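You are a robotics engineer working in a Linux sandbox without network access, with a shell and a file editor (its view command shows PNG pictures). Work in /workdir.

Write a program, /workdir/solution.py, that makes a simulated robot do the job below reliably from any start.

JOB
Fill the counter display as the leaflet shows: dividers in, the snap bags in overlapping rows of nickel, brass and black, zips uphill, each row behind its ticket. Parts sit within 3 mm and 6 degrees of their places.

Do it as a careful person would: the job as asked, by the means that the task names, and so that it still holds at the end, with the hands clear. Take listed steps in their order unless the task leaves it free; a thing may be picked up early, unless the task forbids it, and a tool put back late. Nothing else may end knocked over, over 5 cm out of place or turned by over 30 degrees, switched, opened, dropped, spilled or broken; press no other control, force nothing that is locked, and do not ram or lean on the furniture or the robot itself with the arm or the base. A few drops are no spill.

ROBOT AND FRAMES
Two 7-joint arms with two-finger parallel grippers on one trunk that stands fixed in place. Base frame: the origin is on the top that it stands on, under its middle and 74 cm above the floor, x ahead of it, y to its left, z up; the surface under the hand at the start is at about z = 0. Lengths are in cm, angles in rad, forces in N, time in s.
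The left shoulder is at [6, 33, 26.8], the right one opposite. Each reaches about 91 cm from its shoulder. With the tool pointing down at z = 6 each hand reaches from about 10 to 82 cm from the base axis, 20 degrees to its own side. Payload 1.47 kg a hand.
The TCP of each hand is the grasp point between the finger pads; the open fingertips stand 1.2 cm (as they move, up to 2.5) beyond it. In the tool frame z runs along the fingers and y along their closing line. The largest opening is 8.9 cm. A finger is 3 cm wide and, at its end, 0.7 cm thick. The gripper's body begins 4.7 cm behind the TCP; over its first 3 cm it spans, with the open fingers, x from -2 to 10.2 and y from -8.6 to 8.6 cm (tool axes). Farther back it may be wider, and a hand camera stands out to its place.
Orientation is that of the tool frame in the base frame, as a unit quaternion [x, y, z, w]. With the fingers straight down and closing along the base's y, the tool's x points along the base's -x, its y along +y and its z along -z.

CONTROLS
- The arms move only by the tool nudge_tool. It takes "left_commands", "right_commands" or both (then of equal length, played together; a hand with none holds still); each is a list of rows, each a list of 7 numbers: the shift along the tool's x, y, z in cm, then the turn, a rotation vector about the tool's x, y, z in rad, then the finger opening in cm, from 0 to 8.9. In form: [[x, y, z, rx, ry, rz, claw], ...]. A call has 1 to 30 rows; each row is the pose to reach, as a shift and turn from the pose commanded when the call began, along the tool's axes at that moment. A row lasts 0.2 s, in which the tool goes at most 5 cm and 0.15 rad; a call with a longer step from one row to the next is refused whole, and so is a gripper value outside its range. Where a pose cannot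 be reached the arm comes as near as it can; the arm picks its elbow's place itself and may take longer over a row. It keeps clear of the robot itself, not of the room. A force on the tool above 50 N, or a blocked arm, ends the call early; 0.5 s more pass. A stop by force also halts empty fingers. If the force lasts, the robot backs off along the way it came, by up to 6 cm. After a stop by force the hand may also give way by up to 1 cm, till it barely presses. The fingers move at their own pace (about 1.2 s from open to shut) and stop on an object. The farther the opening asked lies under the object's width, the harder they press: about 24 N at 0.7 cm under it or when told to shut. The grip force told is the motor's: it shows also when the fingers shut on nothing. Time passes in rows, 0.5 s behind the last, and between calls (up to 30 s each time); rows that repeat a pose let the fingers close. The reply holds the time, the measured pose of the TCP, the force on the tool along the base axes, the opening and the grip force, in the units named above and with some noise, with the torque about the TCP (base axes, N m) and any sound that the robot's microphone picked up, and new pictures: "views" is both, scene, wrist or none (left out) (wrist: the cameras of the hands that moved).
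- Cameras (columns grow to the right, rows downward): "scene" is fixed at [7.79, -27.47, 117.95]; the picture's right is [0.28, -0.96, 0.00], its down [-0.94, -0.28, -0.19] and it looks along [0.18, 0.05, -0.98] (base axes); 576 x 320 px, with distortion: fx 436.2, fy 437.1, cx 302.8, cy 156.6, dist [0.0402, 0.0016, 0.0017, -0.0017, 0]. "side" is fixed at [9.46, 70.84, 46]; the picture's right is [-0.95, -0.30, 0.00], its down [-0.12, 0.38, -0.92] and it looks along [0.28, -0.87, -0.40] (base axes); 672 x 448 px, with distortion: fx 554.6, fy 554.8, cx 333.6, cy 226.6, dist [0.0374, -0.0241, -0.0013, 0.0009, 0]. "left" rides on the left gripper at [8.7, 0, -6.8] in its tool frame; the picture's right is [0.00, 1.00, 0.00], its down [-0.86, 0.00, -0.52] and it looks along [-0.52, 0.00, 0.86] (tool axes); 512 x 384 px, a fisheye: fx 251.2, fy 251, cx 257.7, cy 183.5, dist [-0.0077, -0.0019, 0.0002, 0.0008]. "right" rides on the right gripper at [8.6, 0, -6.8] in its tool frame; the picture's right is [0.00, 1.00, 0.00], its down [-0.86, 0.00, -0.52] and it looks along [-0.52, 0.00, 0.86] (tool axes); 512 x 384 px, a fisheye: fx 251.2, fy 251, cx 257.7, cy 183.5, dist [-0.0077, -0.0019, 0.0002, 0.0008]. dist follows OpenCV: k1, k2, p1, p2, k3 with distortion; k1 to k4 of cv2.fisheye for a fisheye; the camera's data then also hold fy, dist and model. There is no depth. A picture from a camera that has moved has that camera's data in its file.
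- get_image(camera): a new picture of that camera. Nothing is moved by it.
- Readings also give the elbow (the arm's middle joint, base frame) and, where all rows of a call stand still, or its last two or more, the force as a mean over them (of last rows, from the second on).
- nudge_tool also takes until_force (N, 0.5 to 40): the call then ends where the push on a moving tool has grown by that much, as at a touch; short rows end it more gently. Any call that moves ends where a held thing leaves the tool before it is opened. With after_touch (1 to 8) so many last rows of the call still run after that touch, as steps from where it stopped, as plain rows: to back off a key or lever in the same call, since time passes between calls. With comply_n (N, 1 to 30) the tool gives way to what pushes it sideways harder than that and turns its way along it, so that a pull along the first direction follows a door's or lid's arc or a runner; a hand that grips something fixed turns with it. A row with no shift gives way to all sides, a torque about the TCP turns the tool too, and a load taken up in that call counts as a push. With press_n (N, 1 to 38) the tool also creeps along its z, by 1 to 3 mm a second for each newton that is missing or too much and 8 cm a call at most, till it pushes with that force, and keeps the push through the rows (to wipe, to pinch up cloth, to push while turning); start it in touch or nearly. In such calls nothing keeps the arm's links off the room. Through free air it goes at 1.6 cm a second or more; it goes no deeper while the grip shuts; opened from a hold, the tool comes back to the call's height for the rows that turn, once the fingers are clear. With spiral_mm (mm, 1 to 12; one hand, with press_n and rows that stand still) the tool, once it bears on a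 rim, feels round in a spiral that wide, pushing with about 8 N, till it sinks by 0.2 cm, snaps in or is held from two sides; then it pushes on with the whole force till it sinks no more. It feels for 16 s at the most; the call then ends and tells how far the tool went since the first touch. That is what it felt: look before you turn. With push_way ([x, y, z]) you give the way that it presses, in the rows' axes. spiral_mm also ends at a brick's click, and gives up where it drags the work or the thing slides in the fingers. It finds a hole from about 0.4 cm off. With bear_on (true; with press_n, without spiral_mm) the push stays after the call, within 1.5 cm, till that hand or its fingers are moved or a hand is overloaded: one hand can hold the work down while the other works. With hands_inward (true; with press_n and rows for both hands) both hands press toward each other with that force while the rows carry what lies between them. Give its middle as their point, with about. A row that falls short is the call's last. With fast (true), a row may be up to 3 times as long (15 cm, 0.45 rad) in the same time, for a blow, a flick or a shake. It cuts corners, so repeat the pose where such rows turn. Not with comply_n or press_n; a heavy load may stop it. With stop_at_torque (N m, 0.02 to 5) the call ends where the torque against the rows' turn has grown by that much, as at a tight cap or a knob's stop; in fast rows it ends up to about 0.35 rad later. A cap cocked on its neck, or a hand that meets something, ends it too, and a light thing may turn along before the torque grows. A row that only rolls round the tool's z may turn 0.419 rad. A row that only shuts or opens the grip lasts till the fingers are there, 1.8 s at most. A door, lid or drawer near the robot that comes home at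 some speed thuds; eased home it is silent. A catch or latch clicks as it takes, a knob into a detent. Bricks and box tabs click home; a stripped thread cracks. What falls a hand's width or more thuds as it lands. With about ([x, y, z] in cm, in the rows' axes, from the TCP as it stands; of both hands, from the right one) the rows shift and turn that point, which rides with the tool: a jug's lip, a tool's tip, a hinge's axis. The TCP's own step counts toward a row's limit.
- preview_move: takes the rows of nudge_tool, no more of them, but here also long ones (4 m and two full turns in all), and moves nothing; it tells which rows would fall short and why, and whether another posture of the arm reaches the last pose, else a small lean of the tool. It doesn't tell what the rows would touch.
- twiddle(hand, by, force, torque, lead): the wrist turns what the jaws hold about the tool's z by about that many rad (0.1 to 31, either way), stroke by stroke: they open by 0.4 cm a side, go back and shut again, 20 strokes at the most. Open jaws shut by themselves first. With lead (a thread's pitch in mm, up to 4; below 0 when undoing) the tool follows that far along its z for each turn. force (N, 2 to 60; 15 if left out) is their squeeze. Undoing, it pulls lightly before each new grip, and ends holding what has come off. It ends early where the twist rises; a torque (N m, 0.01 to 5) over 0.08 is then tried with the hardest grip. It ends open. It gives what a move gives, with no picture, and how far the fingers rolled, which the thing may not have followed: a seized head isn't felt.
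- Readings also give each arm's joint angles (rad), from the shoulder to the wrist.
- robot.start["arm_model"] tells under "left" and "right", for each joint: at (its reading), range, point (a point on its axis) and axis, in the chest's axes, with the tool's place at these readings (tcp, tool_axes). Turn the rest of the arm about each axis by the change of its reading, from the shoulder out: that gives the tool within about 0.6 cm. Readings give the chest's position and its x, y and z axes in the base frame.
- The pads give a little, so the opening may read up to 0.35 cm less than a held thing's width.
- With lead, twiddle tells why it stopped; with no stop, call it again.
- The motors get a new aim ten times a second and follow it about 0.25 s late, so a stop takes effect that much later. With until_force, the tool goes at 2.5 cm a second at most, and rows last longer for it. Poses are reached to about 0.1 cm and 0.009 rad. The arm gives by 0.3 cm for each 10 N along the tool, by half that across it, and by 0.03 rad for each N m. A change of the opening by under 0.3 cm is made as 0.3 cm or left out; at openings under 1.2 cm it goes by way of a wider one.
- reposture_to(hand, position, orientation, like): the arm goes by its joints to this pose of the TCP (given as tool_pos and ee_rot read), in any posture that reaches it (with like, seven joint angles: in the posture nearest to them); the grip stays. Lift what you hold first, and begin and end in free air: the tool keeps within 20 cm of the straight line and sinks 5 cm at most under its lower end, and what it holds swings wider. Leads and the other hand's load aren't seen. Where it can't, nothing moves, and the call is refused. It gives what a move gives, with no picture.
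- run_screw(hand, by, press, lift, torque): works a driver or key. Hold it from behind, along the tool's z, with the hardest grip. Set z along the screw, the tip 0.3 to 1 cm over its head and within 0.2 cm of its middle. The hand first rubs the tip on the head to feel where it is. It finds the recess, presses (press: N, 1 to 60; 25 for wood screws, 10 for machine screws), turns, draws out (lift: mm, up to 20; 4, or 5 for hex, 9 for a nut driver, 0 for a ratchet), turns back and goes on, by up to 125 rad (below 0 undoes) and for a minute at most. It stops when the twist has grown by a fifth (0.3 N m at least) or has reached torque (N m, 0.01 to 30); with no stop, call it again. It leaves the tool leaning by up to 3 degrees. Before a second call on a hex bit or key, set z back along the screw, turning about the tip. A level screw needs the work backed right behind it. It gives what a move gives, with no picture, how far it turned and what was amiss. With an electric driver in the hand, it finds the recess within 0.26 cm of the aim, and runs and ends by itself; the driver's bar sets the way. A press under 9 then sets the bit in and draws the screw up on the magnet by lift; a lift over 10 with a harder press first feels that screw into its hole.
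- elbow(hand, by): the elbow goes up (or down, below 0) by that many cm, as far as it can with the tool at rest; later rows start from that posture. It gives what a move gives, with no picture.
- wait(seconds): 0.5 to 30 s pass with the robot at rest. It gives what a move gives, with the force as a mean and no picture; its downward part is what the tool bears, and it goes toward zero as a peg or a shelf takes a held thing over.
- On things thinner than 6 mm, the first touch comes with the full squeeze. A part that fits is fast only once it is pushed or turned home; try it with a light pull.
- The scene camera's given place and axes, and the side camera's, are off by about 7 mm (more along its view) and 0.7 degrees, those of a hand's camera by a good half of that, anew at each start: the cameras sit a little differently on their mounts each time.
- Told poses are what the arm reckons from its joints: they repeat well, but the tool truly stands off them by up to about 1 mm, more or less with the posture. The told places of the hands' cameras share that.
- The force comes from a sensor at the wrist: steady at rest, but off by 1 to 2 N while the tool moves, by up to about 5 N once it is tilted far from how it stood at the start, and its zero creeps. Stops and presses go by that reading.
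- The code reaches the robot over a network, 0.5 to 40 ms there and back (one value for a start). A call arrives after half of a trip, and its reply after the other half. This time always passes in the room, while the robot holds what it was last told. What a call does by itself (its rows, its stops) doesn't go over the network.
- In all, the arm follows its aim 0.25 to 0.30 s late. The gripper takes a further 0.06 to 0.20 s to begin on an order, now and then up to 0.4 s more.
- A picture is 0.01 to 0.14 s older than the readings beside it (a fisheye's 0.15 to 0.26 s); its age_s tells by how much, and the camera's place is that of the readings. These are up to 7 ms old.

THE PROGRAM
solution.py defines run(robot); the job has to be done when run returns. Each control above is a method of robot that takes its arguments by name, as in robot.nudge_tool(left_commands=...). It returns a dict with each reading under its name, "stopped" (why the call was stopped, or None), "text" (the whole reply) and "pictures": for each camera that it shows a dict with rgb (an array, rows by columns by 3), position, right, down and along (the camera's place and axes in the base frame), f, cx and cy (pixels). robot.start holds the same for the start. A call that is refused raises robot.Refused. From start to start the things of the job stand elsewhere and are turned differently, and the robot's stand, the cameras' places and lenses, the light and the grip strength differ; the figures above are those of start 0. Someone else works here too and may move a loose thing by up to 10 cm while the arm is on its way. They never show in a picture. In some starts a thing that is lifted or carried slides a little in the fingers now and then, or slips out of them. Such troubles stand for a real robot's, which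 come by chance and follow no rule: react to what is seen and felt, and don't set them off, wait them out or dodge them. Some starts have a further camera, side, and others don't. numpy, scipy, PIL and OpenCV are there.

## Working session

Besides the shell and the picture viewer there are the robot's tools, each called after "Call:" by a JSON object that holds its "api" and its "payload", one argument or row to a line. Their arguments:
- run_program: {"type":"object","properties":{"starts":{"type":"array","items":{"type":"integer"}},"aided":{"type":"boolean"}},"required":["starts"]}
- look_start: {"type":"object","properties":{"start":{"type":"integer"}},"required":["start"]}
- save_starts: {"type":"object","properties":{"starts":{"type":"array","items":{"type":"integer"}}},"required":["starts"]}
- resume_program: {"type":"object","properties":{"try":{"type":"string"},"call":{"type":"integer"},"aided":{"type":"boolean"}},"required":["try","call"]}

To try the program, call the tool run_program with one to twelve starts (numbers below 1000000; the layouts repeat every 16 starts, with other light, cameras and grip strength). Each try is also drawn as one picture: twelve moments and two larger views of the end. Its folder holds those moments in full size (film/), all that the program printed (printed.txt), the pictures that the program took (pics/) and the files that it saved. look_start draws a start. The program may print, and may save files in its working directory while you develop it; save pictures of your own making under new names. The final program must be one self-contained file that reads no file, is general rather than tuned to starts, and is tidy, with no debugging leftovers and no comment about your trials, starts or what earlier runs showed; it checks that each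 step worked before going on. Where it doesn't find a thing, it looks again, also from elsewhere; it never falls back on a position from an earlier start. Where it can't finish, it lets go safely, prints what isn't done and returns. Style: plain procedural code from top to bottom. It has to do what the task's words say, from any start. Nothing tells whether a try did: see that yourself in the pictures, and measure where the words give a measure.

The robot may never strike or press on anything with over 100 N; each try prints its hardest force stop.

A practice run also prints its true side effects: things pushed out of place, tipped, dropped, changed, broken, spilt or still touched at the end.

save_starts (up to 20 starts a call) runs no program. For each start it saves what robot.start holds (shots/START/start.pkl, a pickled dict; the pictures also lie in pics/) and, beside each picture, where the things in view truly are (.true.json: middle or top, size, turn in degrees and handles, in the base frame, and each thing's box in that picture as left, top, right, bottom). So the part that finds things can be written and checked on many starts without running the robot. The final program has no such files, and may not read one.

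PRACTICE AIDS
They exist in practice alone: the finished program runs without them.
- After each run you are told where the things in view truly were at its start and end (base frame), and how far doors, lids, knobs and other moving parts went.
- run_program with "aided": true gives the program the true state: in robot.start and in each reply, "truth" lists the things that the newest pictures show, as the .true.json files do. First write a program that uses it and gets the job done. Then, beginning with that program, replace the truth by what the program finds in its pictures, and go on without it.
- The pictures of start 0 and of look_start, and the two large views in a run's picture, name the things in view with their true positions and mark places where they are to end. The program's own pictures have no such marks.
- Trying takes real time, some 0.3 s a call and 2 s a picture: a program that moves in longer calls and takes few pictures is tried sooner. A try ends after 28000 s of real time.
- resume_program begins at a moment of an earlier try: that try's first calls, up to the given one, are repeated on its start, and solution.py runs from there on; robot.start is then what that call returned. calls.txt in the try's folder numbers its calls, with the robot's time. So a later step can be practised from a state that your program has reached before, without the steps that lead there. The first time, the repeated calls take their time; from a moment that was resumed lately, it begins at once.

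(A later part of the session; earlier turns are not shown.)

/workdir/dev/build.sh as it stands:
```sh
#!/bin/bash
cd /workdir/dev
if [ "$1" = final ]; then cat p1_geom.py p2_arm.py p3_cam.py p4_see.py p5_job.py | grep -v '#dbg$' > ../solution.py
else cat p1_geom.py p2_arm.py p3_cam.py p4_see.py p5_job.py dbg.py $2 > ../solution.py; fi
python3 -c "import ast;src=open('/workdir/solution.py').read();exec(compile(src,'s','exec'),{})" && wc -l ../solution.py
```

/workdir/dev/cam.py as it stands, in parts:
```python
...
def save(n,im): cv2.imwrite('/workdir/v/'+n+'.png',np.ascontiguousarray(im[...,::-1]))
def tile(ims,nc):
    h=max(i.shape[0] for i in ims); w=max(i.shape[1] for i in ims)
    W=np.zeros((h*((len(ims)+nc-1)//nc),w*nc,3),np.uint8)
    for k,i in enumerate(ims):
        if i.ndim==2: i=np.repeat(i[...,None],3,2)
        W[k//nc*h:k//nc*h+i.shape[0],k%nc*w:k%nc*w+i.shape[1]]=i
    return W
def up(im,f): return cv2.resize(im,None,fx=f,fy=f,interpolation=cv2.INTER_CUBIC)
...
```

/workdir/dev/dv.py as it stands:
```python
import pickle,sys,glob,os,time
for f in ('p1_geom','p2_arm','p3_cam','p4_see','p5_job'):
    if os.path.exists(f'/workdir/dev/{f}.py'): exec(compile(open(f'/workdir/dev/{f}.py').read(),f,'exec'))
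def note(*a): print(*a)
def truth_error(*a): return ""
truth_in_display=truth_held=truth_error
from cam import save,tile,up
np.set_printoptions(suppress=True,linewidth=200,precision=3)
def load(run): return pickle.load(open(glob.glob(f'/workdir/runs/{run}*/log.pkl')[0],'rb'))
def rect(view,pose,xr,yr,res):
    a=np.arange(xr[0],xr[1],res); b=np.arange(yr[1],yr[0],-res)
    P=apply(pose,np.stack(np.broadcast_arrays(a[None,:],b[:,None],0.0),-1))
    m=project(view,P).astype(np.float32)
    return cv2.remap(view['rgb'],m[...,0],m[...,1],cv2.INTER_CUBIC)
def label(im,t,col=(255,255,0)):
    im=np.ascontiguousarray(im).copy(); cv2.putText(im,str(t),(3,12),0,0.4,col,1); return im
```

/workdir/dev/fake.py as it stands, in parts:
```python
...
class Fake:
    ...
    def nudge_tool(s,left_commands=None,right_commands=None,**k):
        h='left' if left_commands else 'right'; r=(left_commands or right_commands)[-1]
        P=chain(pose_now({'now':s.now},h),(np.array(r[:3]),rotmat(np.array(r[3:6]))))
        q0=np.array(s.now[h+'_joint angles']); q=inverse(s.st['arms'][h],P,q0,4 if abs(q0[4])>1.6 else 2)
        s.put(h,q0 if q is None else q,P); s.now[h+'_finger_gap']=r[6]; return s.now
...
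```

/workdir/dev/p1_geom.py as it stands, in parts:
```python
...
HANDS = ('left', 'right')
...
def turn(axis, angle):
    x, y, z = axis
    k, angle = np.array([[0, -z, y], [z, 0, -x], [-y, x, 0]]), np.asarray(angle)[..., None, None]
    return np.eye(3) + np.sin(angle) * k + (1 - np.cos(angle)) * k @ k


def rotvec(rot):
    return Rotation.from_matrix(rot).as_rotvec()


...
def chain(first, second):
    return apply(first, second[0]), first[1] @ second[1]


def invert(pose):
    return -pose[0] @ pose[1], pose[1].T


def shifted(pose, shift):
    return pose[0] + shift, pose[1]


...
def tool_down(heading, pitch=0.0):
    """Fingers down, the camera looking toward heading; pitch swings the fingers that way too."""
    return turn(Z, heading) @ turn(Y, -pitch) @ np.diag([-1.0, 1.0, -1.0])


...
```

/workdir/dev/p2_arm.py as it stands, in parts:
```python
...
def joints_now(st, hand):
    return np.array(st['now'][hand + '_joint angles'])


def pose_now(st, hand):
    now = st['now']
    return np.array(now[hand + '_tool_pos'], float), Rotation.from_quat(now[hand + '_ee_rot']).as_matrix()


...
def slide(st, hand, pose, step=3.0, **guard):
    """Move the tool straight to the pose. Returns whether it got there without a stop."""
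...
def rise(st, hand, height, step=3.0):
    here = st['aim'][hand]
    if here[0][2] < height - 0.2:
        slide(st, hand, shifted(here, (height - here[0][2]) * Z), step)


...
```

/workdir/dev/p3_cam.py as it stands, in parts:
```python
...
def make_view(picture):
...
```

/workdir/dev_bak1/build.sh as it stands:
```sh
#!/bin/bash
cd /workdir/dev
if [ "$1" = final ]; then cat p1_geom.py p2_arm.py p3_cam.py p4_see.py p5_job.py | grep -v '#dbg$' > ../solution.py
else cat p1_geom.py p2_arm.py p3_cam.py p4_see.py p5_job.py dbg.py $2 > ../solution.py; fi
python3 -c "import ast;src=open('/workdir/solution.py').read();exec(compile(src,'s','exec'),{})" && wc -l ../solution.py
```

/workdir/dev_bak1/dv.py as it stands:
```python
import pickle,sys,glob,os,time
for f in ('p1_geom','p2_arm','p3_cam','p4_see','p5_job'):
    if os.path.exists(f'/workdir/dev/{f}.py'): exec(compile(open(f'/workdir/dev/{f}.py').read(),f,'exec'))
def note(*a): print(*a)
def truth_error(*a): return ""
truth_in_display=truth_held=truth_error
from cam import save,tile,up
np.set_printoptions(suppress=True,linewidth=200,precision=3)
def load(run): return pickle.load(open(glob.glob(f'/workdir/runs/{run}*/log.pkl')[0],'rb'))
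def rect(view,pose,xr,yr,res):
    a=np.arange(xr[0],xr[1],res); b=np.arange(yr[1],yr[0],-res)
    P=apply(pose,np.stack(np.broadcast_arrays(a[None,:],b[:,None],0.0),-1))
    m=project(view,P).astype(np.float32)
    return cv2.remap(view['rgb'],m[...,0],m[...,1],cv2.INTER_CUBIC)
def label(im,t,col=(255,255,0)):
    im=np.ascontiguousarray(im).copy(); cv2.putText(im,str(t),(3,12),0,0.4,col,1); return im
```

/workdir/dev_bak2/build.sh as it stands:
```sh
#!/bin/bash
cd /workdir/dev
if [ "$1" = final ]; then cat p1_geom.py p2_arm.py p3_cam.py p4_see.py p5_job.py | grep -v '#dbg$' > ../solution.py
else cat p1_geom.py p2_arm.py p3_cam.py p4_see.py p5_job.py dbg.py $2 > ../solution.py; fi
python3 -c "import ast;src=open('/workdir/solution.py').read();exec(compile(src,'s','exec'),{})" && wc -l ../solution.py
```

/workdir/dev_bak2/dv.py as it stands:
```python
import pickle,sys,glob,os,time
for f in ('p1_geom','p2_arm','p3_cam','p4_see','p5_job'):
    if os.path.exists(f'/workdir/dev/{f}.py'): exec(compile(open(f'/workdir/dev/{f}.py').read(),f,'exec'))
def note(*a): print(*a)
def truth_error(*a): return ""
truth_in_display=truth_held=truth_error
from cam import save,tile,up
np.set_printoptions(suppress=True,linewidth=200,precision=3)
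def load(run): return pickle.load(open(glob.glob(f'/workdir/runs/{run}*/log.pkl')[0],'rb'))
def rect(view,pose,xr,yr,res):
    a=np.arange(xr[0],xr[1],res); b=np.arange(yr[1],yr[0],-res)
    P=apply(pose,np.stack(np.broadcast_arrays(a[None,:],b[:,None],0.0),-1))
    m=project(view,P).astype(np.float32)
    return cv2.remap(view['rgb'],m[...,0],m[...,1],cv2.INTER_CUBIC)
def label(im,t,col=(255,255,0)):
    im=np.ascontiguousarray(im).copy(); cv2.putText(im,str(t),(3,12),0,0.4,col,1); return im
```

View /workdir/runs/015_start3/film.png

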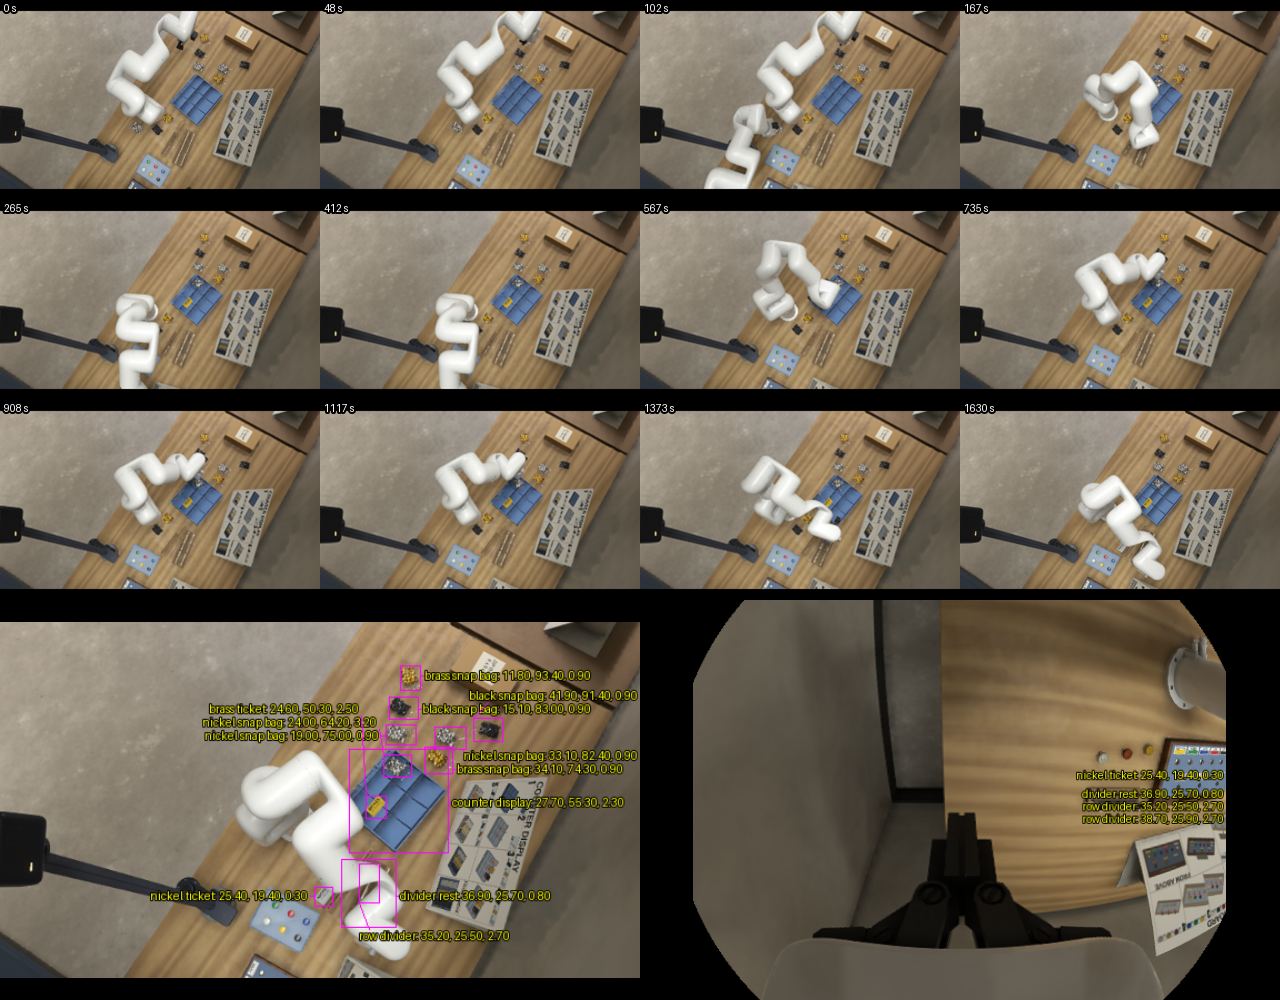

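```bash
cd /workdir/dev; cat > a50.py <<'E'
exec(open('dv.py').read())
L=load('015_start13'); L3=load('015_start3')
ims=[]
for l,i in ((L,15),(L,28),(L,52),(L3,91)):
    ims.append(label(l[i]['view']['rgb'],i))
save(tile(ims,2),'a') if False else None
import inspect as I, cam
print(I.getsource(cam.save)); print(I.getsource(cam.tile)); print(I.getsource(cam.up))
E
python3 a50.py; grep -n -E "SETBACK|misfit|FAILED" ../runs/015_start13/notes.txt | cut -c1-150 | head -40; grep -c "insert failed" ../runs/015_start*/notes.txt; grep -n -E "slipped|left the tool" ../runs/01[0-4]*/notes.txt ../runs/01[0-4]*/printed.txt | cut -c1-220
```

```text
def save(n,im): cv2.imwrite('/workdir/v/'+n+'.png',np.ascontiguousarray(im[...,::-1]))

def tile(ims,nc):
    h=max(i.shape[0] for i in ims); w=max(i.shape[1] for i in ims)
    W=np.zeros((h*((len(ims)+nc-1)//nc),w*nc,3),np.uint8)
    for k,i in enumerate(ims):
        if i.ndim==2: i=np.repeat(i[...,None],3,2)
        W[k//nc*h:k//nc*h+i.shape[0],k%nc*w:k%nc*w+i.shape[1]]=i
    return W

def up(im,f): return cv2.resize(im,None,fx=f,fy=f,interpolation=cv2.INTER_CUBIC)

13:[11|59]   misfit 0.55 [ 0.15  0.20 -0.00] [-0.00 -0.00 -3.00] TRUE [ 8.23 -5.05  3.20] yaw -0 tilt 22
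56:[21|131] SETBACK the brass ticket won't go into its slot
59:[21|138] FAILED the brass ticket slipped out of the fingers
65:[24|145] SETBACK the black ticket is no longer where it was
111:[35|215] SETBACK the black ticket won't go into its slot
116:[37|231] SETBACK the black ticket is no longer where it was
151:[47|292]   misfit 0.40 [-0.01  0.09 -0.01] [-0.03  0.37  5.96] TRUE [  8.19 -10.46   2.40] yaw -0 tilt 0
199:[59|371] SETBACK the nickel ticket won't go into its slot
245:[71|458] SETBACK the nickel ticket won't go into its slot
295:[82|547] SETBACK the nickel ticket won't go into its slot
344:[93|640] SETBACK the nickel ticket won't go into its slot
350:[95|666] SETBACK the nickel ticket slipped out of the fingers
400:[106|742] SETBACK the nickel ticket won't go into its slot
409:[108|766] SETBACK the nickel ticket is no longer where it was
416:[111|780] SETBACK the nickel ticket is no longer where it was
460:[122|856] SETBACK the nickel ticket won't go into its slot
504:[132|940] SETBACK the nickel ticket won't go into its slot
531:[143|998] SETBACK the nickel ticket slipped out of the fingers
575:[154|1072] SETBACK the nickel ticket won't go into its slot
600:[161|1127]   misfit 1.00 [ 0.00  0.00 -0.00] [-0.00 -0.00 -0.51] TRUE [ -8.15 -10.52   2.40] yaw -0 tilt 0
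../runs/015_start13/notes.txt:77
../runs/015_start3/notes.txt:67
../runs/012_start4/notes.txt:71:[29|184] STOP reposture_to stopped (right hand): the held thing left the tool; the commanded pose is now the measured one
```

```bash
cd /workdir/dev; cat > a50.py <<'E'
exec(open('dv.py').read())
L=load('015_start13'); L3=load('015_start3')
ims=[]
for l,i in ((L,15),(L,28),(L,52),(L3,91)):
    ims.append(label(l[i]['view']['rgb'],i))
save('a',tile(ims,2))
E
python3 a50.py
```

```text
(no output)
```

View /workdir/v/a.png

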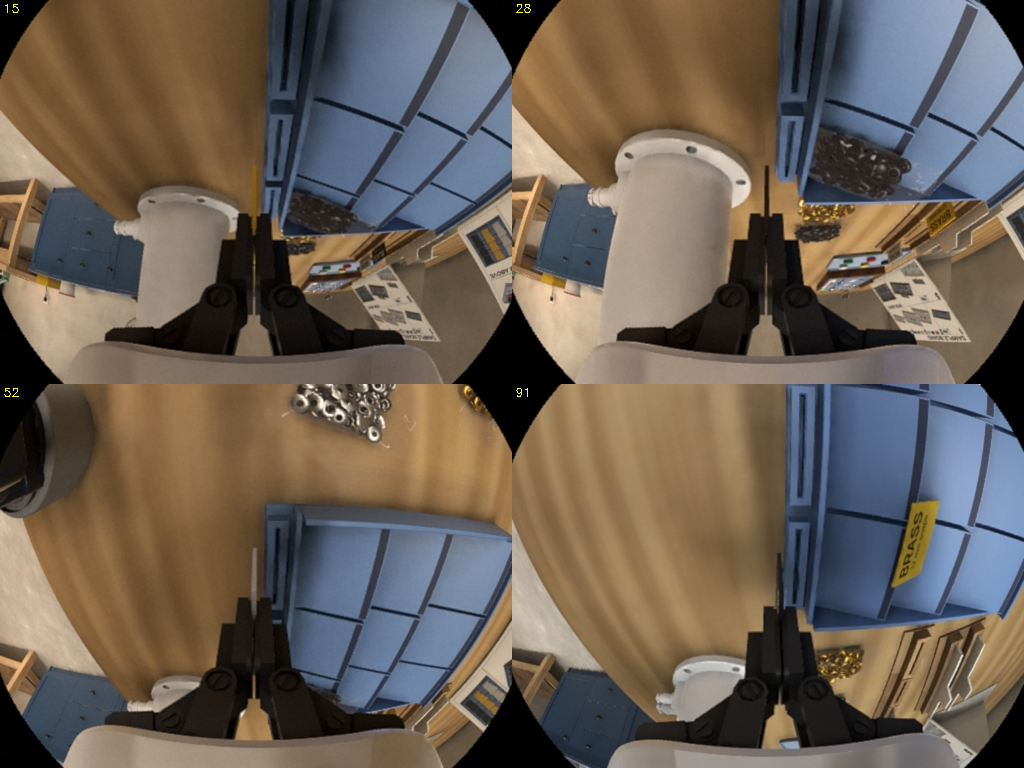

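```bash
cd /workdir/dev; cat > a51.py <<'E'
exec(open('dv.py').read())
L=load('015_start13'); L3=load('015_start3')
ims=[]
for l,i,(x0,y0) in ((L,15,(235,0)),(L,28,(235,0)),(L,52,(235,100)),(L3,91,(245,0))):
    im=l[i]['view']['rgb'][y0:y0+230,x0:x0+85]
    im=np.clip((im/255.)**0.75*255*1.15,0,255).astype(np.uint8)
    ims.append(label(up(im,4),i))
save('a',tile(ims,4))
E
python3 a51.py
```

```text
(no output)
```

View /workdir/v/a.png

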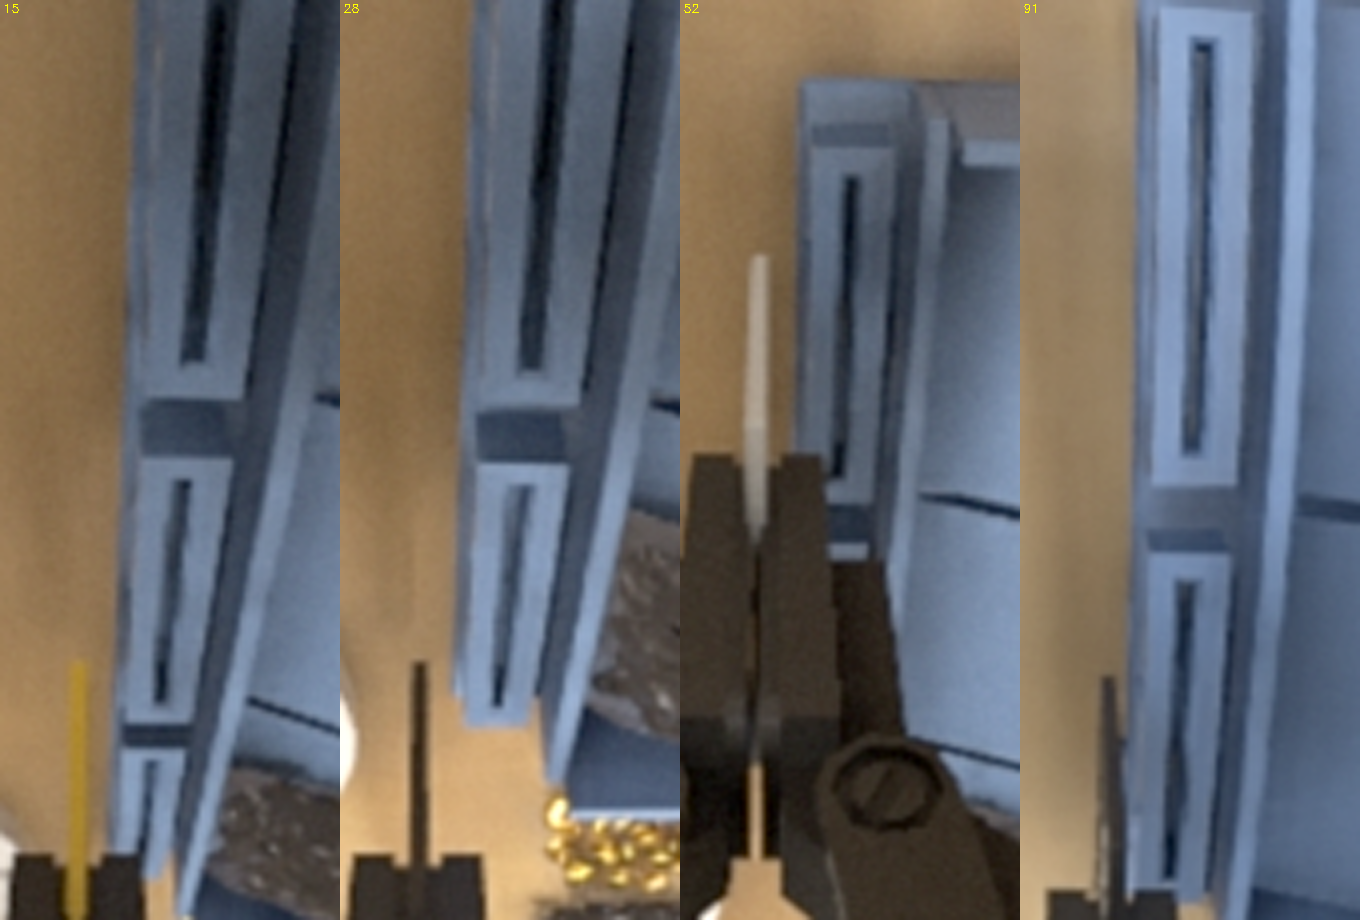

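```bash
cd /workdir; awk 'NR<=3' runs/015_start13/calls.txt | cut -c1-200; grep -n -E " (7[6-9]|8[0-6])\.[0-9]+ s" runs/015_start13/calls.txt | cut -c1-200 | head -30; sed -n 55,80p runs/015_start13/calls.txt | cut -c1-160
```

```text
1 0.8 s nudge_tool
2 0.8 s get_image
3 4.0 s reposture_to
45:45 77.0 s reposture_to
46:46 77.4 s get_image
47:47 78.6 s nudge_tool
48:48 79.1 s get_image
49:49 81.1 s nudge_tool
50:50 82.5 s nudge_tool
51:51 83.4 s nudge_tool
52:52 85.3 s nudge_tool
53:53 86.3 s nudge_tool
54:54 86.7 s get_image
55 88.7 s nudge_tool
56 90.1 s nudge_tool
57 91.0 s nudge_tool
58 92.9 s nudge_tool
59 93.9 s nudge_tool
60 94.3 s get_image
61 96.3 s nudge_tool
62 97.7 s nudge_tool
63 98.6 s nudge_tool
64 100.5 s nudge_tool
65 101.5 s nudge_tool
66 101.9 s get_image
67 103.9 s nudge_tool
68 105.3 s nudge_tool
69 106.2 s nudge_tool
70 108.1 s nudge_tool
71 109.1 s nudge_tool
72 109.5 s get_image
73 111.5 s nudge_tool
74 112.9 s nudge_tool
75 113.8 s nudge_tool
76 115.7 s nudge_tool
77 116.7 s nudge_tool
78 117.1 s get_image
79 119.1 s nudge_tool
80 120.5 s nudge_tool
```

```bash
cd /workdir/dev; cat > e11.py <<'E'


def mini(robot, start):
    first = pickle.load(open('/workdir/shots/%d/start.pkl' % start, 'rb')) if False else None
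    st = {'robot': robot, 'now': robot.start, 'load': None, 'gap': {'left': 8.9, 'right': 0.0}}
    st['aim'] = {h: pose_now(st, h) for h in HANDS}
    return st


def show(robot, hand, names):
    r = robot.get_image(camera=hand)
    for t in r.get('truth', []):
        if t['name'] in names: print('   ', t['name'], t['centre'], t['yaw'], t['tilt'])


def run(robot):
    st = mini(robot, 13); hand = 'right'
    home = st['aim'][hand]; D = turn(Z, np.radians(-94.62))
    print('home', home[0], home[1][:, 2])
    show(robot, hand, ('brass ticket', 'counter display'))
    found = None
    for off in ((0, 0), (0, 0.15), (0, -0.15), (0.2, 0), (-0.2, 0), (0.2, 0.2), (-0.25, -0.2)):
        base = home if found is None else (np.r_[found[0][:2], home[0][2]], home[1])
        slide(st, hand, shifted(base, D @ [*off, 0]), 0.5)
        p0 = st['aim'][hand]
        ok = slide(st, hand, shifted(p0, -1.6 * Z), 0.4, until_force=3.5)
        print('OFF', off, 'touch at', pose_now(st, hand)[0] - p0[0], ok)
        t0 = st['now']['time_s']
        if not ok:
            way = st['aim'][hand][1].T @ -Z
            r = robot.nudge_tool(right_commands=[[0, 0, 0, 0, 0, 0, 0.0]] * 2, press_n=6, spiral_mm=5, push_way=way.tolist())
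            st['now'] = r; st['aim'][hand] = pose_now(st, hand)
            print([l for l in r['text'].split('\n') if not l.startswith(('left_', 'right_', 'chest', 'time'))], r['stopped'])
            print('  went', D.T @ (pose_now(st, hand)[0] - p0[0]), 'F', r['right_contact_force'], 'time', r['time_s'] - t0, 'rot', rotvec(home[1].T @ pose_now(st, hand)[1]))
        if pose_now(st, hand)[0][2] < p0[0][2] - 1.3: found = pose_now(st, hand)
        show(robot, hand, ('brass ticket', 'counter display'))
        here = st['aim'][hand]
        slide(st, hand, (np.r_[here[0][:2], home[0][2]], home[1]), 0.4)
E
./build.sh dev e11.py
```

```text
1409 ../solution.py
```

Call:
{"api": "resume_program", "payload": {
  "try": "015_start13",
  "call": 49,
  "aided": true
}}

```text
start 13: the program ran to its end; ended at 157 s after 36 calls; force stops 0; side effects: cd ticket brass is still touched; picture: runs/016_start13/film.png
truly, at the start (base frame, cm): counter display middle [26.7, -21.3, 2.3], turned -95.0 degrees; nickel snap bag middle [22.8, -1.0, 0.9], turned -108.0 degrees; nickel snap bag middle [44.9, 9.7, 0.9], turned -84.0 degrees; nickel snap bag middle [13.3, -57.6, 0.9], turned -110.0 degrees; brass snap bag middle [23.8, 17.5, 0.9], turned -121.0 degrees; brass snap bag middle [34.4, 2.2, 0.9], turned 173.0 degrees; brass snap bag middle [20.5, -39.5, 0.9], turned -82.0 degrees; black snap bag middle [11.0, 5.5, 0.9], turned -76.0 degrees; black snap bag middle [40.2, 17.8, 0.9], turned -90.0 degrees; black snap bag middle [20.2, -47.6, 0.9], turned -86.0 degrees; row divider middle [40.7, -49.1, 2.7], turned -5.0 degrees; row divider middle [44.3, -49.4, 2.7], turned -5.0 degrees; nickel ticket middle [33.5, -55.8, 2.2], turned -90.0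 degrees; brass ticket middle [33.5, -40.2, 2.2], turned -90.0 degrees; black ticket middle [33.5, -48.0, 2.2], turned -90.0 degrees; white snap cap middle [27.8, -72.6, 0.9], turned -90.0 degrees
truly, at the end (base frame, cm): counter display middle [26.6, -21.3, 2.3], turned -95.0 degrees; nickel snap bag middle [22.8, -1.0, 0.9], turned -108.0 degrees; nickel snap bag middle [44.9, 9.7, 0.9], turned -84.0 degrees; nickel snap bag middle [13.3, -57.6, 0.9], turned -110.0 degrees; brass snap bag middle [23.8, 17.5, 0.9], turned -121.0 degrees; brass snap bag middle [34.4, 2.2, 0.9], turned 173.0 degrees; brass snap bag middle [20.5, -39.5, 0.9], turned -82.0 degrees; black snap bag middle [20.8, -29.1, 3.2], turned -95.0 degrees; black snap bag middle [40.2, 17.8, 0.9], turned -90.0 degrees; black snap bag middle [20.2, -47.6, 0.9], turned -86.0 degrees; row divider middle [40.7, -49.1, 2.7], turned -5.0 degrees; row divider middle [44.3, -49.4, 2.7], turned -5.0 degrees; nickel ticket middle [33.5, -55.8, 2.2], turned -90.0 degrees; brass ticket middle [16.0, -20.3, 4.5], turned -95.0 degrees; black ticket middle [33.5, -48.0, 2.2], turned -90.0 degrees; ticket rest middle [33.5, -48.0, 0.8], turned -90.0 degrees
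0 1
OFF (0.2, 0) touch at [-0.02 -0.02 -0.93] False
["right joints allow a turn about the tool's z of: [4.363, -2.967]", 'the right tool went since the first touch: [0.09, 0.32, -0.97]', 'stopped in row 2 (right hand): it sank and bears again, or is held from two sides; the commanded pose is now the measured one'] stopped in row 2 (right hand): it sank and bears again, or is held from two sides; the commanded pose is now the measured one
  went [-0.36  0.06 -1.98] F [-0.2, -0.3, 1.2] time 9.900000000000006 rot [0.01 0.01 0.00]
    counter display [26.6, -21.3, 2.3] -95.0 0
    brass ticket [16.1, -20.4, 2.5] -95.0 2
OFF (-0.2, 0) touch at [ 0.00  0.02 -0.85] False
["right joints allow a turn about the tool's z of: [3.316, -2.967]", 'the right tool went since the first touch: [-0.15, -0.19, -1.09]', 'stopped in row 2 (right hand): it sank and bears again, or is held from two sides; the commanded pose is now the measured one'] stopped in row 2 (right hand): it sank and bears again, or is held from two sides; the commanded pose is now the measured one
  went [ 0.16 -0.13 -1.95] F [0.7, 0.0, 0.8] time 4.800000000000011 rot [-0.01 -0.01  0.00]
    counter display [26.6, -21.3, 2.3] -95.0 0
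    brass ticket [16.1, -20.3, 2.6] -95.0 3
OFF (0.2, 0.2) touch at [ 0.03  0.01 -0.87] False
["right joints allow a turn about the tool's z of: [3.316, -2.793]", 'the right tool went since the first touch: [-0.07, 0.09, -0.66]', 'stopped in row 2 (right hand): it sank and bears again, or is held from two sides; the commanded pose is now the measured one'] stopped in row 2 (right hand): it sank and bears again, or is held from two sides; the commanded pose is now the measured one
  went [-0.10 -0.05 -1.53] F [0.0, 0.1, 1.6] time 7.099999999999994 rot [ 0.01 -0.06 -0.00]
    counter display [26.6, -21.3, 2.3] -95.0 0
    brass ticket [16.1, -20.6, 3.1] -95.0 7
OFF (-0.25, -0.2) touch at [ 0.02 -0.01 -0.86] False
["right joints allow a turn about the tool's z of: [3.316, -2.967]", 'the right tool went since the first touch: [0.04, -0.17, -1.09]', 'stopped in row 2 (right hand): it sank and bears again, or is held from two sides; the commanded pose is now the measured one'] stopped in row 2 (right hand): it sank and bears again, or is held from two sides; the commanded pose is now the measured one
  went [ 0.15  0.07 -1.96] F [0.1, -0.2, 0.7] time 6.800000000000011 rot [-0.01 -0.01  0.01]
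    counter display [26.6, -21.3, 2.3] -95.0 0
    brass ticket [16.1, -20.3, 2.6] -95.0 4
```

```bash
cd /workdir; cut -c1-260 runs/016_start13/printed.txt | head -30
```

```text
home [ 16.70 -18.16   7.71] [-0.04 -0.48 -0.88]
    counter display [26.7, -21.3, 2.3] -95.0 0
    brass ticket [16.5, -20.4, 4.4] -95.0 0
OFF (0, 0) touch at [-0.01  0.01 -0.86] False
["right joints allow a turn about the tool's z of: [3.316, -2.967]", 'the right tool went since the first touch: [-0.32, -0.06, -1.09]', 'stopped in row 2 (right hand): it sank and bears again, or is held from two sides; the commanded pose is now the measured 
  went [ 0.06 -0.33 -1.99] F [0.1, 0.3, 0.6] time 5.1000000000000085 rot [-0.00 -0.00  0.00]
    counter display [26.7, -21.3, 2.3] -95.0 0
    brass ticket [16.2, -20.5, 2.4] -95.0 0
OFF (0, 0.15) touch at [-0.02  0.07 -0.92] False
["right joints allow a turn about the tool's z of: [3.316, -2.967]", 'the right tool went since the first touch: [-0.11, -0.01, -1.03]', 'stopped in row 2 (right hand): it sank and bears again, or is held from two sides; the commanded pose is now the measured 
  went [-0.05 -0.08 -1.99] F [0.0, -0.4, 1.1] time 3.1000000000000085 rot [ 0.00 -0.01  0.00]
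    counter display [26.7, -21.3, 2.3] -95.0 0
    brass ticket [16.2, -20.5, 2.4] -95.0 0
OFF (0, -0.15) touch at [ 0.04 -0.00 -0.97] False
["right joints allow a turn about the tool's z of: [4.363, -2.967]", 'the right tool went since the first touch: [-0.09, -0.04, 0.0]', 'stopped in row 2 (right hand): it sank and bears again, or is held from two sides; the commanded pose is now the measured on
  went [ 0.03 -0.03 -1.99] F [1.0, 0.1, 0.5] time 13.0 rot [-0.00 -0.00 -0.00]
    counter display [26.6, -21.3, 2.3] -95.0 0
    brass ticket [16.1, -20.5, 2.4] -94.0 1
OFF (0.2, 0) touch at [-0.02 -0.02 -0.93] False
["right joints allow a turn about the tool's z of: [4.363, -2.967]", 'the right tool went since the first touch: [0.09, 0.32, -0.97]', 'stopped in row 2 (right hand): it sank and bears again, or is held from two sides; the commanded pose is now the measured on
  went [-0.36  0.06 -1.98] F [-0.2, -0.3, 1.2] time 9.900000000000006 rot [0.01 0.01 0.00]
    counter display [26.6, -21.3, 2.3] -95.0 0
    brass ticket [16.1, -20.4, 2.5] -95.0 2
OFF (-0.2, 0) touch at [ 0.00  0.02 -0.85] False
["right joints allow a turn about the tool's z of: [3.316, -2.967]", 'the right tool went since the first touch: [-0.15, -0.19, -1.09]', 'stopped in row 2 (right hand): it sank and bears again, or is held from two sides; the commanded pose is now the measured 
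  went [ 0.16 -0.13 -1.95] F [0.7, 0.0, 0.8] time 4.800000000000011 rot [-0.01 -0.01  0.00]
    counter display [26.6, -21.3, 2.3] -95.0 0
    brass ticket [16.1, -20.3, 2.6] -95.0 3
OFF (0.2, 0.2) touch at [ 0.03  0.01 -0.87] False
["right joints allow a turn about the tool's z of: [3.316, -2.793]", 'the right tool went since the first touch: [-0.07, 0.09, -0.66]', 'stopped in row 2 (right hand): it sank and bears again, or is held from two sides; the commanded pose is now the measured o
```

```bash
cd /workdir
cd dev; cat > a52.py <<'E'
exec(open('dv.py').read())
for run,idx in (('015_start13',(3,4,5,6,7,12,13,14,15,16,28,51,52)),('015_start3',(4,5,6,90,91,92,110,111))):
  L=load(run)
  for i in idx:
    e=L[i]; v=e['view']; a=v['tool']; b=e['told_tool']
    d=chain(invert(b),a)
    D=[t for t in e['truth'] if t['name']=='counter display']
    T=[ (t['name'][:5],t['centre']) for t in e['truth'] if 'ticket' in t['name'] and t['centre'][2]>3]
    print(i,'tool',b[0],'diff',d[0],rotvec(d[1]),D and D[0]['centre'],T)
E
python3 a52.py
```

```text
3 tool [ 27.32 -21.26  18.3 ] diff [ 0.148  0.186 -0.036] [-0.001  0.001  0.002] [26.7, -21.3, 2.3] []
4 tool [ 26.56 -21.06  18.3 ] diff [-0.025  0.076 -0.048] [-0.002 -0.001  0.003] [26.7, -21.3, 2.3] []
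5 tool [ 26.76 -21.51  18.31] diff [ 0.2   -0.075 -0.023] [-0.001  0.    -0.002] [26.7, -21.3, 2.3] []
6 tool [ 27.23 -21.38  18.3 ] diff [ 0.267  0.005 -0.019] [-0.001  0.002  0.   ] [26.7, -21.3, 2.3] []
7 tool [16.06  6.84 10.32] diff [ 0.02  -0.026 -0.071] [-0.     0.     0.002] [26.7, -21.3, 2.3] []
12 tool [ 36.35 -40.15  13.3 ] diff [ 0.266  0.075 -0.047] [-0.001  0.002 -0.003] [26.7, -21.3, 2.3] []
13 tool [ 33.81 -37.91  13.09] diff [ 0.143  0.156 -0.001] [-0.001  0.001  0.004] [26.7, -21.3, 2.3] []
14 tool [ 14.85 -17.99  13.33] diff [ 0.153  0.168 -0.011] [-0.001  0.001  0.002] [26.7, -21.3, 2.3] [('brass', [14.7, -20.3, 10.0])]
15 tool [ 14.97 -18.01   9.88] diff [ 0.118  0.163 -0.031] [-0.002  0.    -0.001] [26.7, -21.3, 2.3] [('brass', [14.8, -20.3, 6.6])]
16 tool [ 15.02 -18.28   9.87] diff [ 0.17   0.178 -0.044] [-0.001  0.     0.002] [26.7, -21.3, 2.3] [('brass', [14.8, -20.6, 6.6])]
28 tool [ 14.35 -26.09   9.91] diff [ 0.15   0.14  -0.013] [-0.003  0.002  0.001] [26.7, -21.3, 2.3] [('black', [14.2, -28.4, 6.5])]
51 tool [ 15.43 -11.94  13.01] diff [ 0.155  0.202 -0.021] [-0.003 -0.001 -0.   ] [26.7, -21.3, 2.3] [('nicke', [15.4, -12.1, 10.1])]
52 tool [ 15.5  -11.83   9.45] diff [ 0.111  0.168 -0.023] [-0.003 -0.001 -0.001] [26.7, -21.3, 2.3] [('nicke', [15.5, -12.0, 6.5])]
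4 tool [28.11 55.33 18.3 ] diff [ 0.002  0.041 -0.038] [ 0.    -0.002  0.002] [27.7, 55.5, 2.3] []
5 tool [28.16 55.1  18.35] diff [ 0.144  0.041 -0.026] [ 0.    -0.001 -0.001] [27.7, 55.5, 2.3] []
6 tool [27.5  55.55 18.33] diff [ 0.134  0.054 -0.006] [ 0.002 -0.001  0.002] [27.7, 55.5, 2.3] []
90 tool [14.18 49.32 12.84] diff [ 0.021  0.143 -0.003] [ 0.     0.001 -0.002] [27.7, 55.5, 2.3] [('black', [14.2, 49.4, 9.9])]
91 tool [14.58 49.28  9.37] diff [ 0.029  0.129 -0.044] [-0.001  0.002 -0.002] [27.7, 55.5, 2.3] [('black', [14.6, 49.3, 6.5])]
92 tool [14.5  49.11  9.44] diff [-0.056  0.182  0.009] [ 0.001 -0.001  0.   ] [27.7, 55.5, 2.3] [('black', [14.5, 49.1, 6.5])]
110 tool [17.33 65.58 12.93] diff [-0.028  0.189 -0.01 ] [0.001 0.002 0.   ] [27.7, 55.5, 2.3] [('nicke', [17.4, 65.4, 10.0])]
111 tool [17.13 65.39  9.36] diff [-0.     0.115 -0.05 ] [0.001 0.002 0.   ] [27.7, 55.5, 2.3] [('nicke', [17.1, 65.3, 6.5])]
```

```bash
cd /workdir/dev; cat > a53.py <<'E'
exec(open('dv.py').read())
for run in ('015_start13','015_start3','014_start1'):
  L=load(run)
  for hand in HANDS:
    E=[e for e in L if e['view']['hand']==hand]
    if len(E)<8: continue
    A=np.vstack([np.c_[e['told_tool'][1],np.eye(3)] for e in E]); b=np.concatenate([e['view']['told'][0]-e['told_tool'][0] for e in E])
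    x=np.linalg.lstsq(A,b,rcond=None)[0]; r=(A@x-b).reshape(-1,3)
    x2=np.linalg.lstsq(A[:,:3],b,rcond=None)[0]; r2=(A[:,:3]@x2-b).reshape(-1,3)
    print(run,hand,len(E),'lens',x[:3],'world',x[3:],'res',r.std(0),np.abs(r).max(0),'| rigid',x2,r2.std(0))
    rv=np.array([rotvec(e['told_tool'][1].T@e['view']['told'][1]) for e in E]); print('   rot',rv.mean(0),rv.std(0))
import pickle
for k in (13,3,1):
    s=pickle.load(open(f'/workdir/shots/{k}/start.pkl','rb'))
    for h in HANDS:
        P=np.array(s[h+'_tool_pos']),Rotation.from_quat(s[h+'_ee_rot']).as_matrix()
        v=make_view(s['pictures'][h]); print(k,h,P[0],v['told'][0],chain(invert(P),v['told'])[0],rotvec(chain(invert(P),v['told'])[1]))
E
python3 a53.py
```

```text
015_start13 right 162 lens [ 8.651  0.004 -6.776] world [ 0.131 -0.015 -0.042] res [0.032 0.029 0.026] [0.12  0.118 0.134] | rigid [ 8.658  0.07  -6.739] [0.057 0.045 0.026]
   rot [-0.426 -0.425  1.529] [0.002 0.002 0.002]
015_start3 left 251 lens [ 8.649  0.007 -6.783] world [ 0.067 -0.066 -0.053] res [0.031 0.03  0.027] [0.118 0.126 0.12 ] | rigid [ 8.626  0.063 -6.734] [0.045 0.047 0.027]
   rot [-0.425 -0.425  1.529] [0.001 0.001 0.001]
014_start1 right 122 lens [ 8.729 -0.018 -6.792] world [-0.002  0.006 -0.026] res [0.049 0.046 0.04 ] [0.182 0.142 0.121] | rigid [ 8.727 -0.02  -6.766] [0.049 0.046 0.04 ]
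   rot [-0.426 -0.423  1.528] [0.003 0.003 0.003]
13 left [46.16 -2.88 34.11] [37.42 -2.91 40.85] [ 8.74  -0.047 -6.74 ] [-0.428 -0.426  1.528]
13 right [  6.79 -73.01  32.56] [ -1.73 -73.05  39.27] [ 8.52  -0.027 -6.71 ] [-0.425 -0.427  1.528]
3 left [ 6.83 73.07 30.39] [-1.76 73.01 37.1 ] [ 8.59 -0.06 -6.71] [-0.427 -0.426  1.529]
3 right [46.19  2.88 29.82] [37.5   2.98 36.56] [ 8.69  0.1  -6.74] [-0.428 -0.426  1.529]
1 left [46.28 -0.18 28.92] [37.67 -0.13 35.67] [ 8.61  0.05 -6.75] [-0.426 -0.425  1.529]
1 right [ 36.29 -44.99  35.17] [ 27.54 -45.01  41.91] [ 8.737 -0.02  -6.757] [-0.426 -0.424  1.528]
```

```bash
cd /workdir/dev; cat > e12.py <<'E'


def run(robot):
    st = {'robot': robot, 'now': robot.start, 'load': None, 'gap': {'left': 8.9, 'right': 0.0}}
    st['aim'] = {h: pose_now(st, h) for h in HANDS}; hand = 'right'
    rise(st, hand, 16)
    home = st['aim'][hand]; rec = []
    rng = np.random.default_rng(0)
    P = np.array([36, -25, 16.])
    slide(st, hand, (P, home[1]))
    h0 = np.arctan2(-home[1][1, 0], -home[1][0, 0])
    for k in range(14):
        pose = P + rng.uniform(-5, 5, 3) * [1, 1, 0.5], tool_down(h0 + [0, 0.5, 1, 1.5, 2, 2.5, 2.8, 2.2, 1.5, 0.7, 0, -0.6, -1.0, 0][k], 0.0)
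        ok = slide(st, hand, pose)
        first = pose_now(st, hand)
        for rep in range(2):
            st['now'] = robot.wait(seconds=0.5)
            r = robot.get_image(camera=hand); v = make_view(r['pictures'][hand])
            T = [t for t in r['truth'] if t['name'] == 'brass ticket']
            rec.append(dict(aim=pose, first=first, tool=pose_now(st, hand), cam=v['told'], truth=T and T[0]['centre'], ok=ok, joints=joints_now(st, hand)))
    pickle.dump(rec, open('rec.pkl', 'wb'))
E
./build.sh dev e12.py
```

```text
1392 ../solution.py
```

Call:
{"api": "resume_program", "payload": {
  "try": "015_start13",
  "call": 49,
  "aided": true
}}

```text
start 13: the program ran to its end; ended at 138 s after 72 calls; force stops 0; side effects: cd ticket brass is still touched; picture: runs/017_start13/film.png
truly, at the start (base frame, cm): counter display middle [26.7, -21.3, 2.3], turned -95.0 degrees; nickel snap bag middle [22.8, -1.0, 0.9], turned -108.0 degrees; nickel snap bag middle [44.9, 9.7, 0.9], turned -84.0 degrees; nickel snap bag middle [13.3, -57.6, 0.9], turned -110.0 degrees; brass snap bag middle [23.8, 17.5, 0.9], turned -121.0 degrees; brass snap bag middle [34.4, 2.2, 0.9], turned 173.0 degrees; brass snap bag middle [20.5, -39.5, 0.9], turned -82.0 degrees; black snap bag middle [11.0, 5.5, 0.9], turned -76.0 degrees; black snap bag middle [40.2, 17.8, 0.9], turned -90.0 degrees; black snap bag middle [20.2, -47.6, 0.9], turned -86.0 degrees; row divider middle [40.7, -49.1, 2.7], turned -5.0 degrees; row divider middle [44.3, -49.4, 2.7], turned -5.0 degrees; nickel ticket middle [33.5, -55.8, 2.2], turned -90.0 degrees; brass ticket middle [33.5, -40.2, 2.2], turned -90.0 degrees; black ticket middle [33.5, -48.0, 2.2], turned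 -90.0 degrees; white snap cap middle [27.8, -72.6, 0.9], turned -90.0 degrees
truly, at the end (base frame, cm): counter display middle [26.7, -21.3, 2.3], turned -95.0 degrees; nickel snap bag middle [22.8, -1.0, 0.9], turned -108.0 degrees; nickel snap bag middle [44.9, 9.7, 0.9], turned -84.0 degrees; nickel snap bag middle [13.3, -57.6, 0.9], turned -110.0 degrees; brass snap bag middle [23.8, 17.5, 0.9], turned -121.0 degrees; brass snap bag middle [34.4, 2.2, 0.9], turned 173.0 degrees; brass snap bag middle [20.5, -39.5, 0.9], turned -82.0 degrees; black snap bag middle [21.0, -29.1, 3.2], turned -95.0 degrees; black snap bag middle [40.2, 17.8, 0.9], turned -90.0 degrees; black snap bag middle [20.2, -47.6, 0.9], turned -86.0 degrees; row divider middle [40.7, -49.1, 2.7], turned -5.0 degrees; row divider middle [44.3, -49.4, 2.7], turned -5.0 degrees; nickel ticket middle [33.5, -55.8, 2.2], turned -90.0 degrees; brass ticket middle [34.5, -24.7, 10.8], turned -95.0 degrees; black ticket middle [33.5, -48.0, 2.2], turned -90.0 degrees; ticket rest middle [33.5, -48.0, 0.8], turned -90.0 degrees
```

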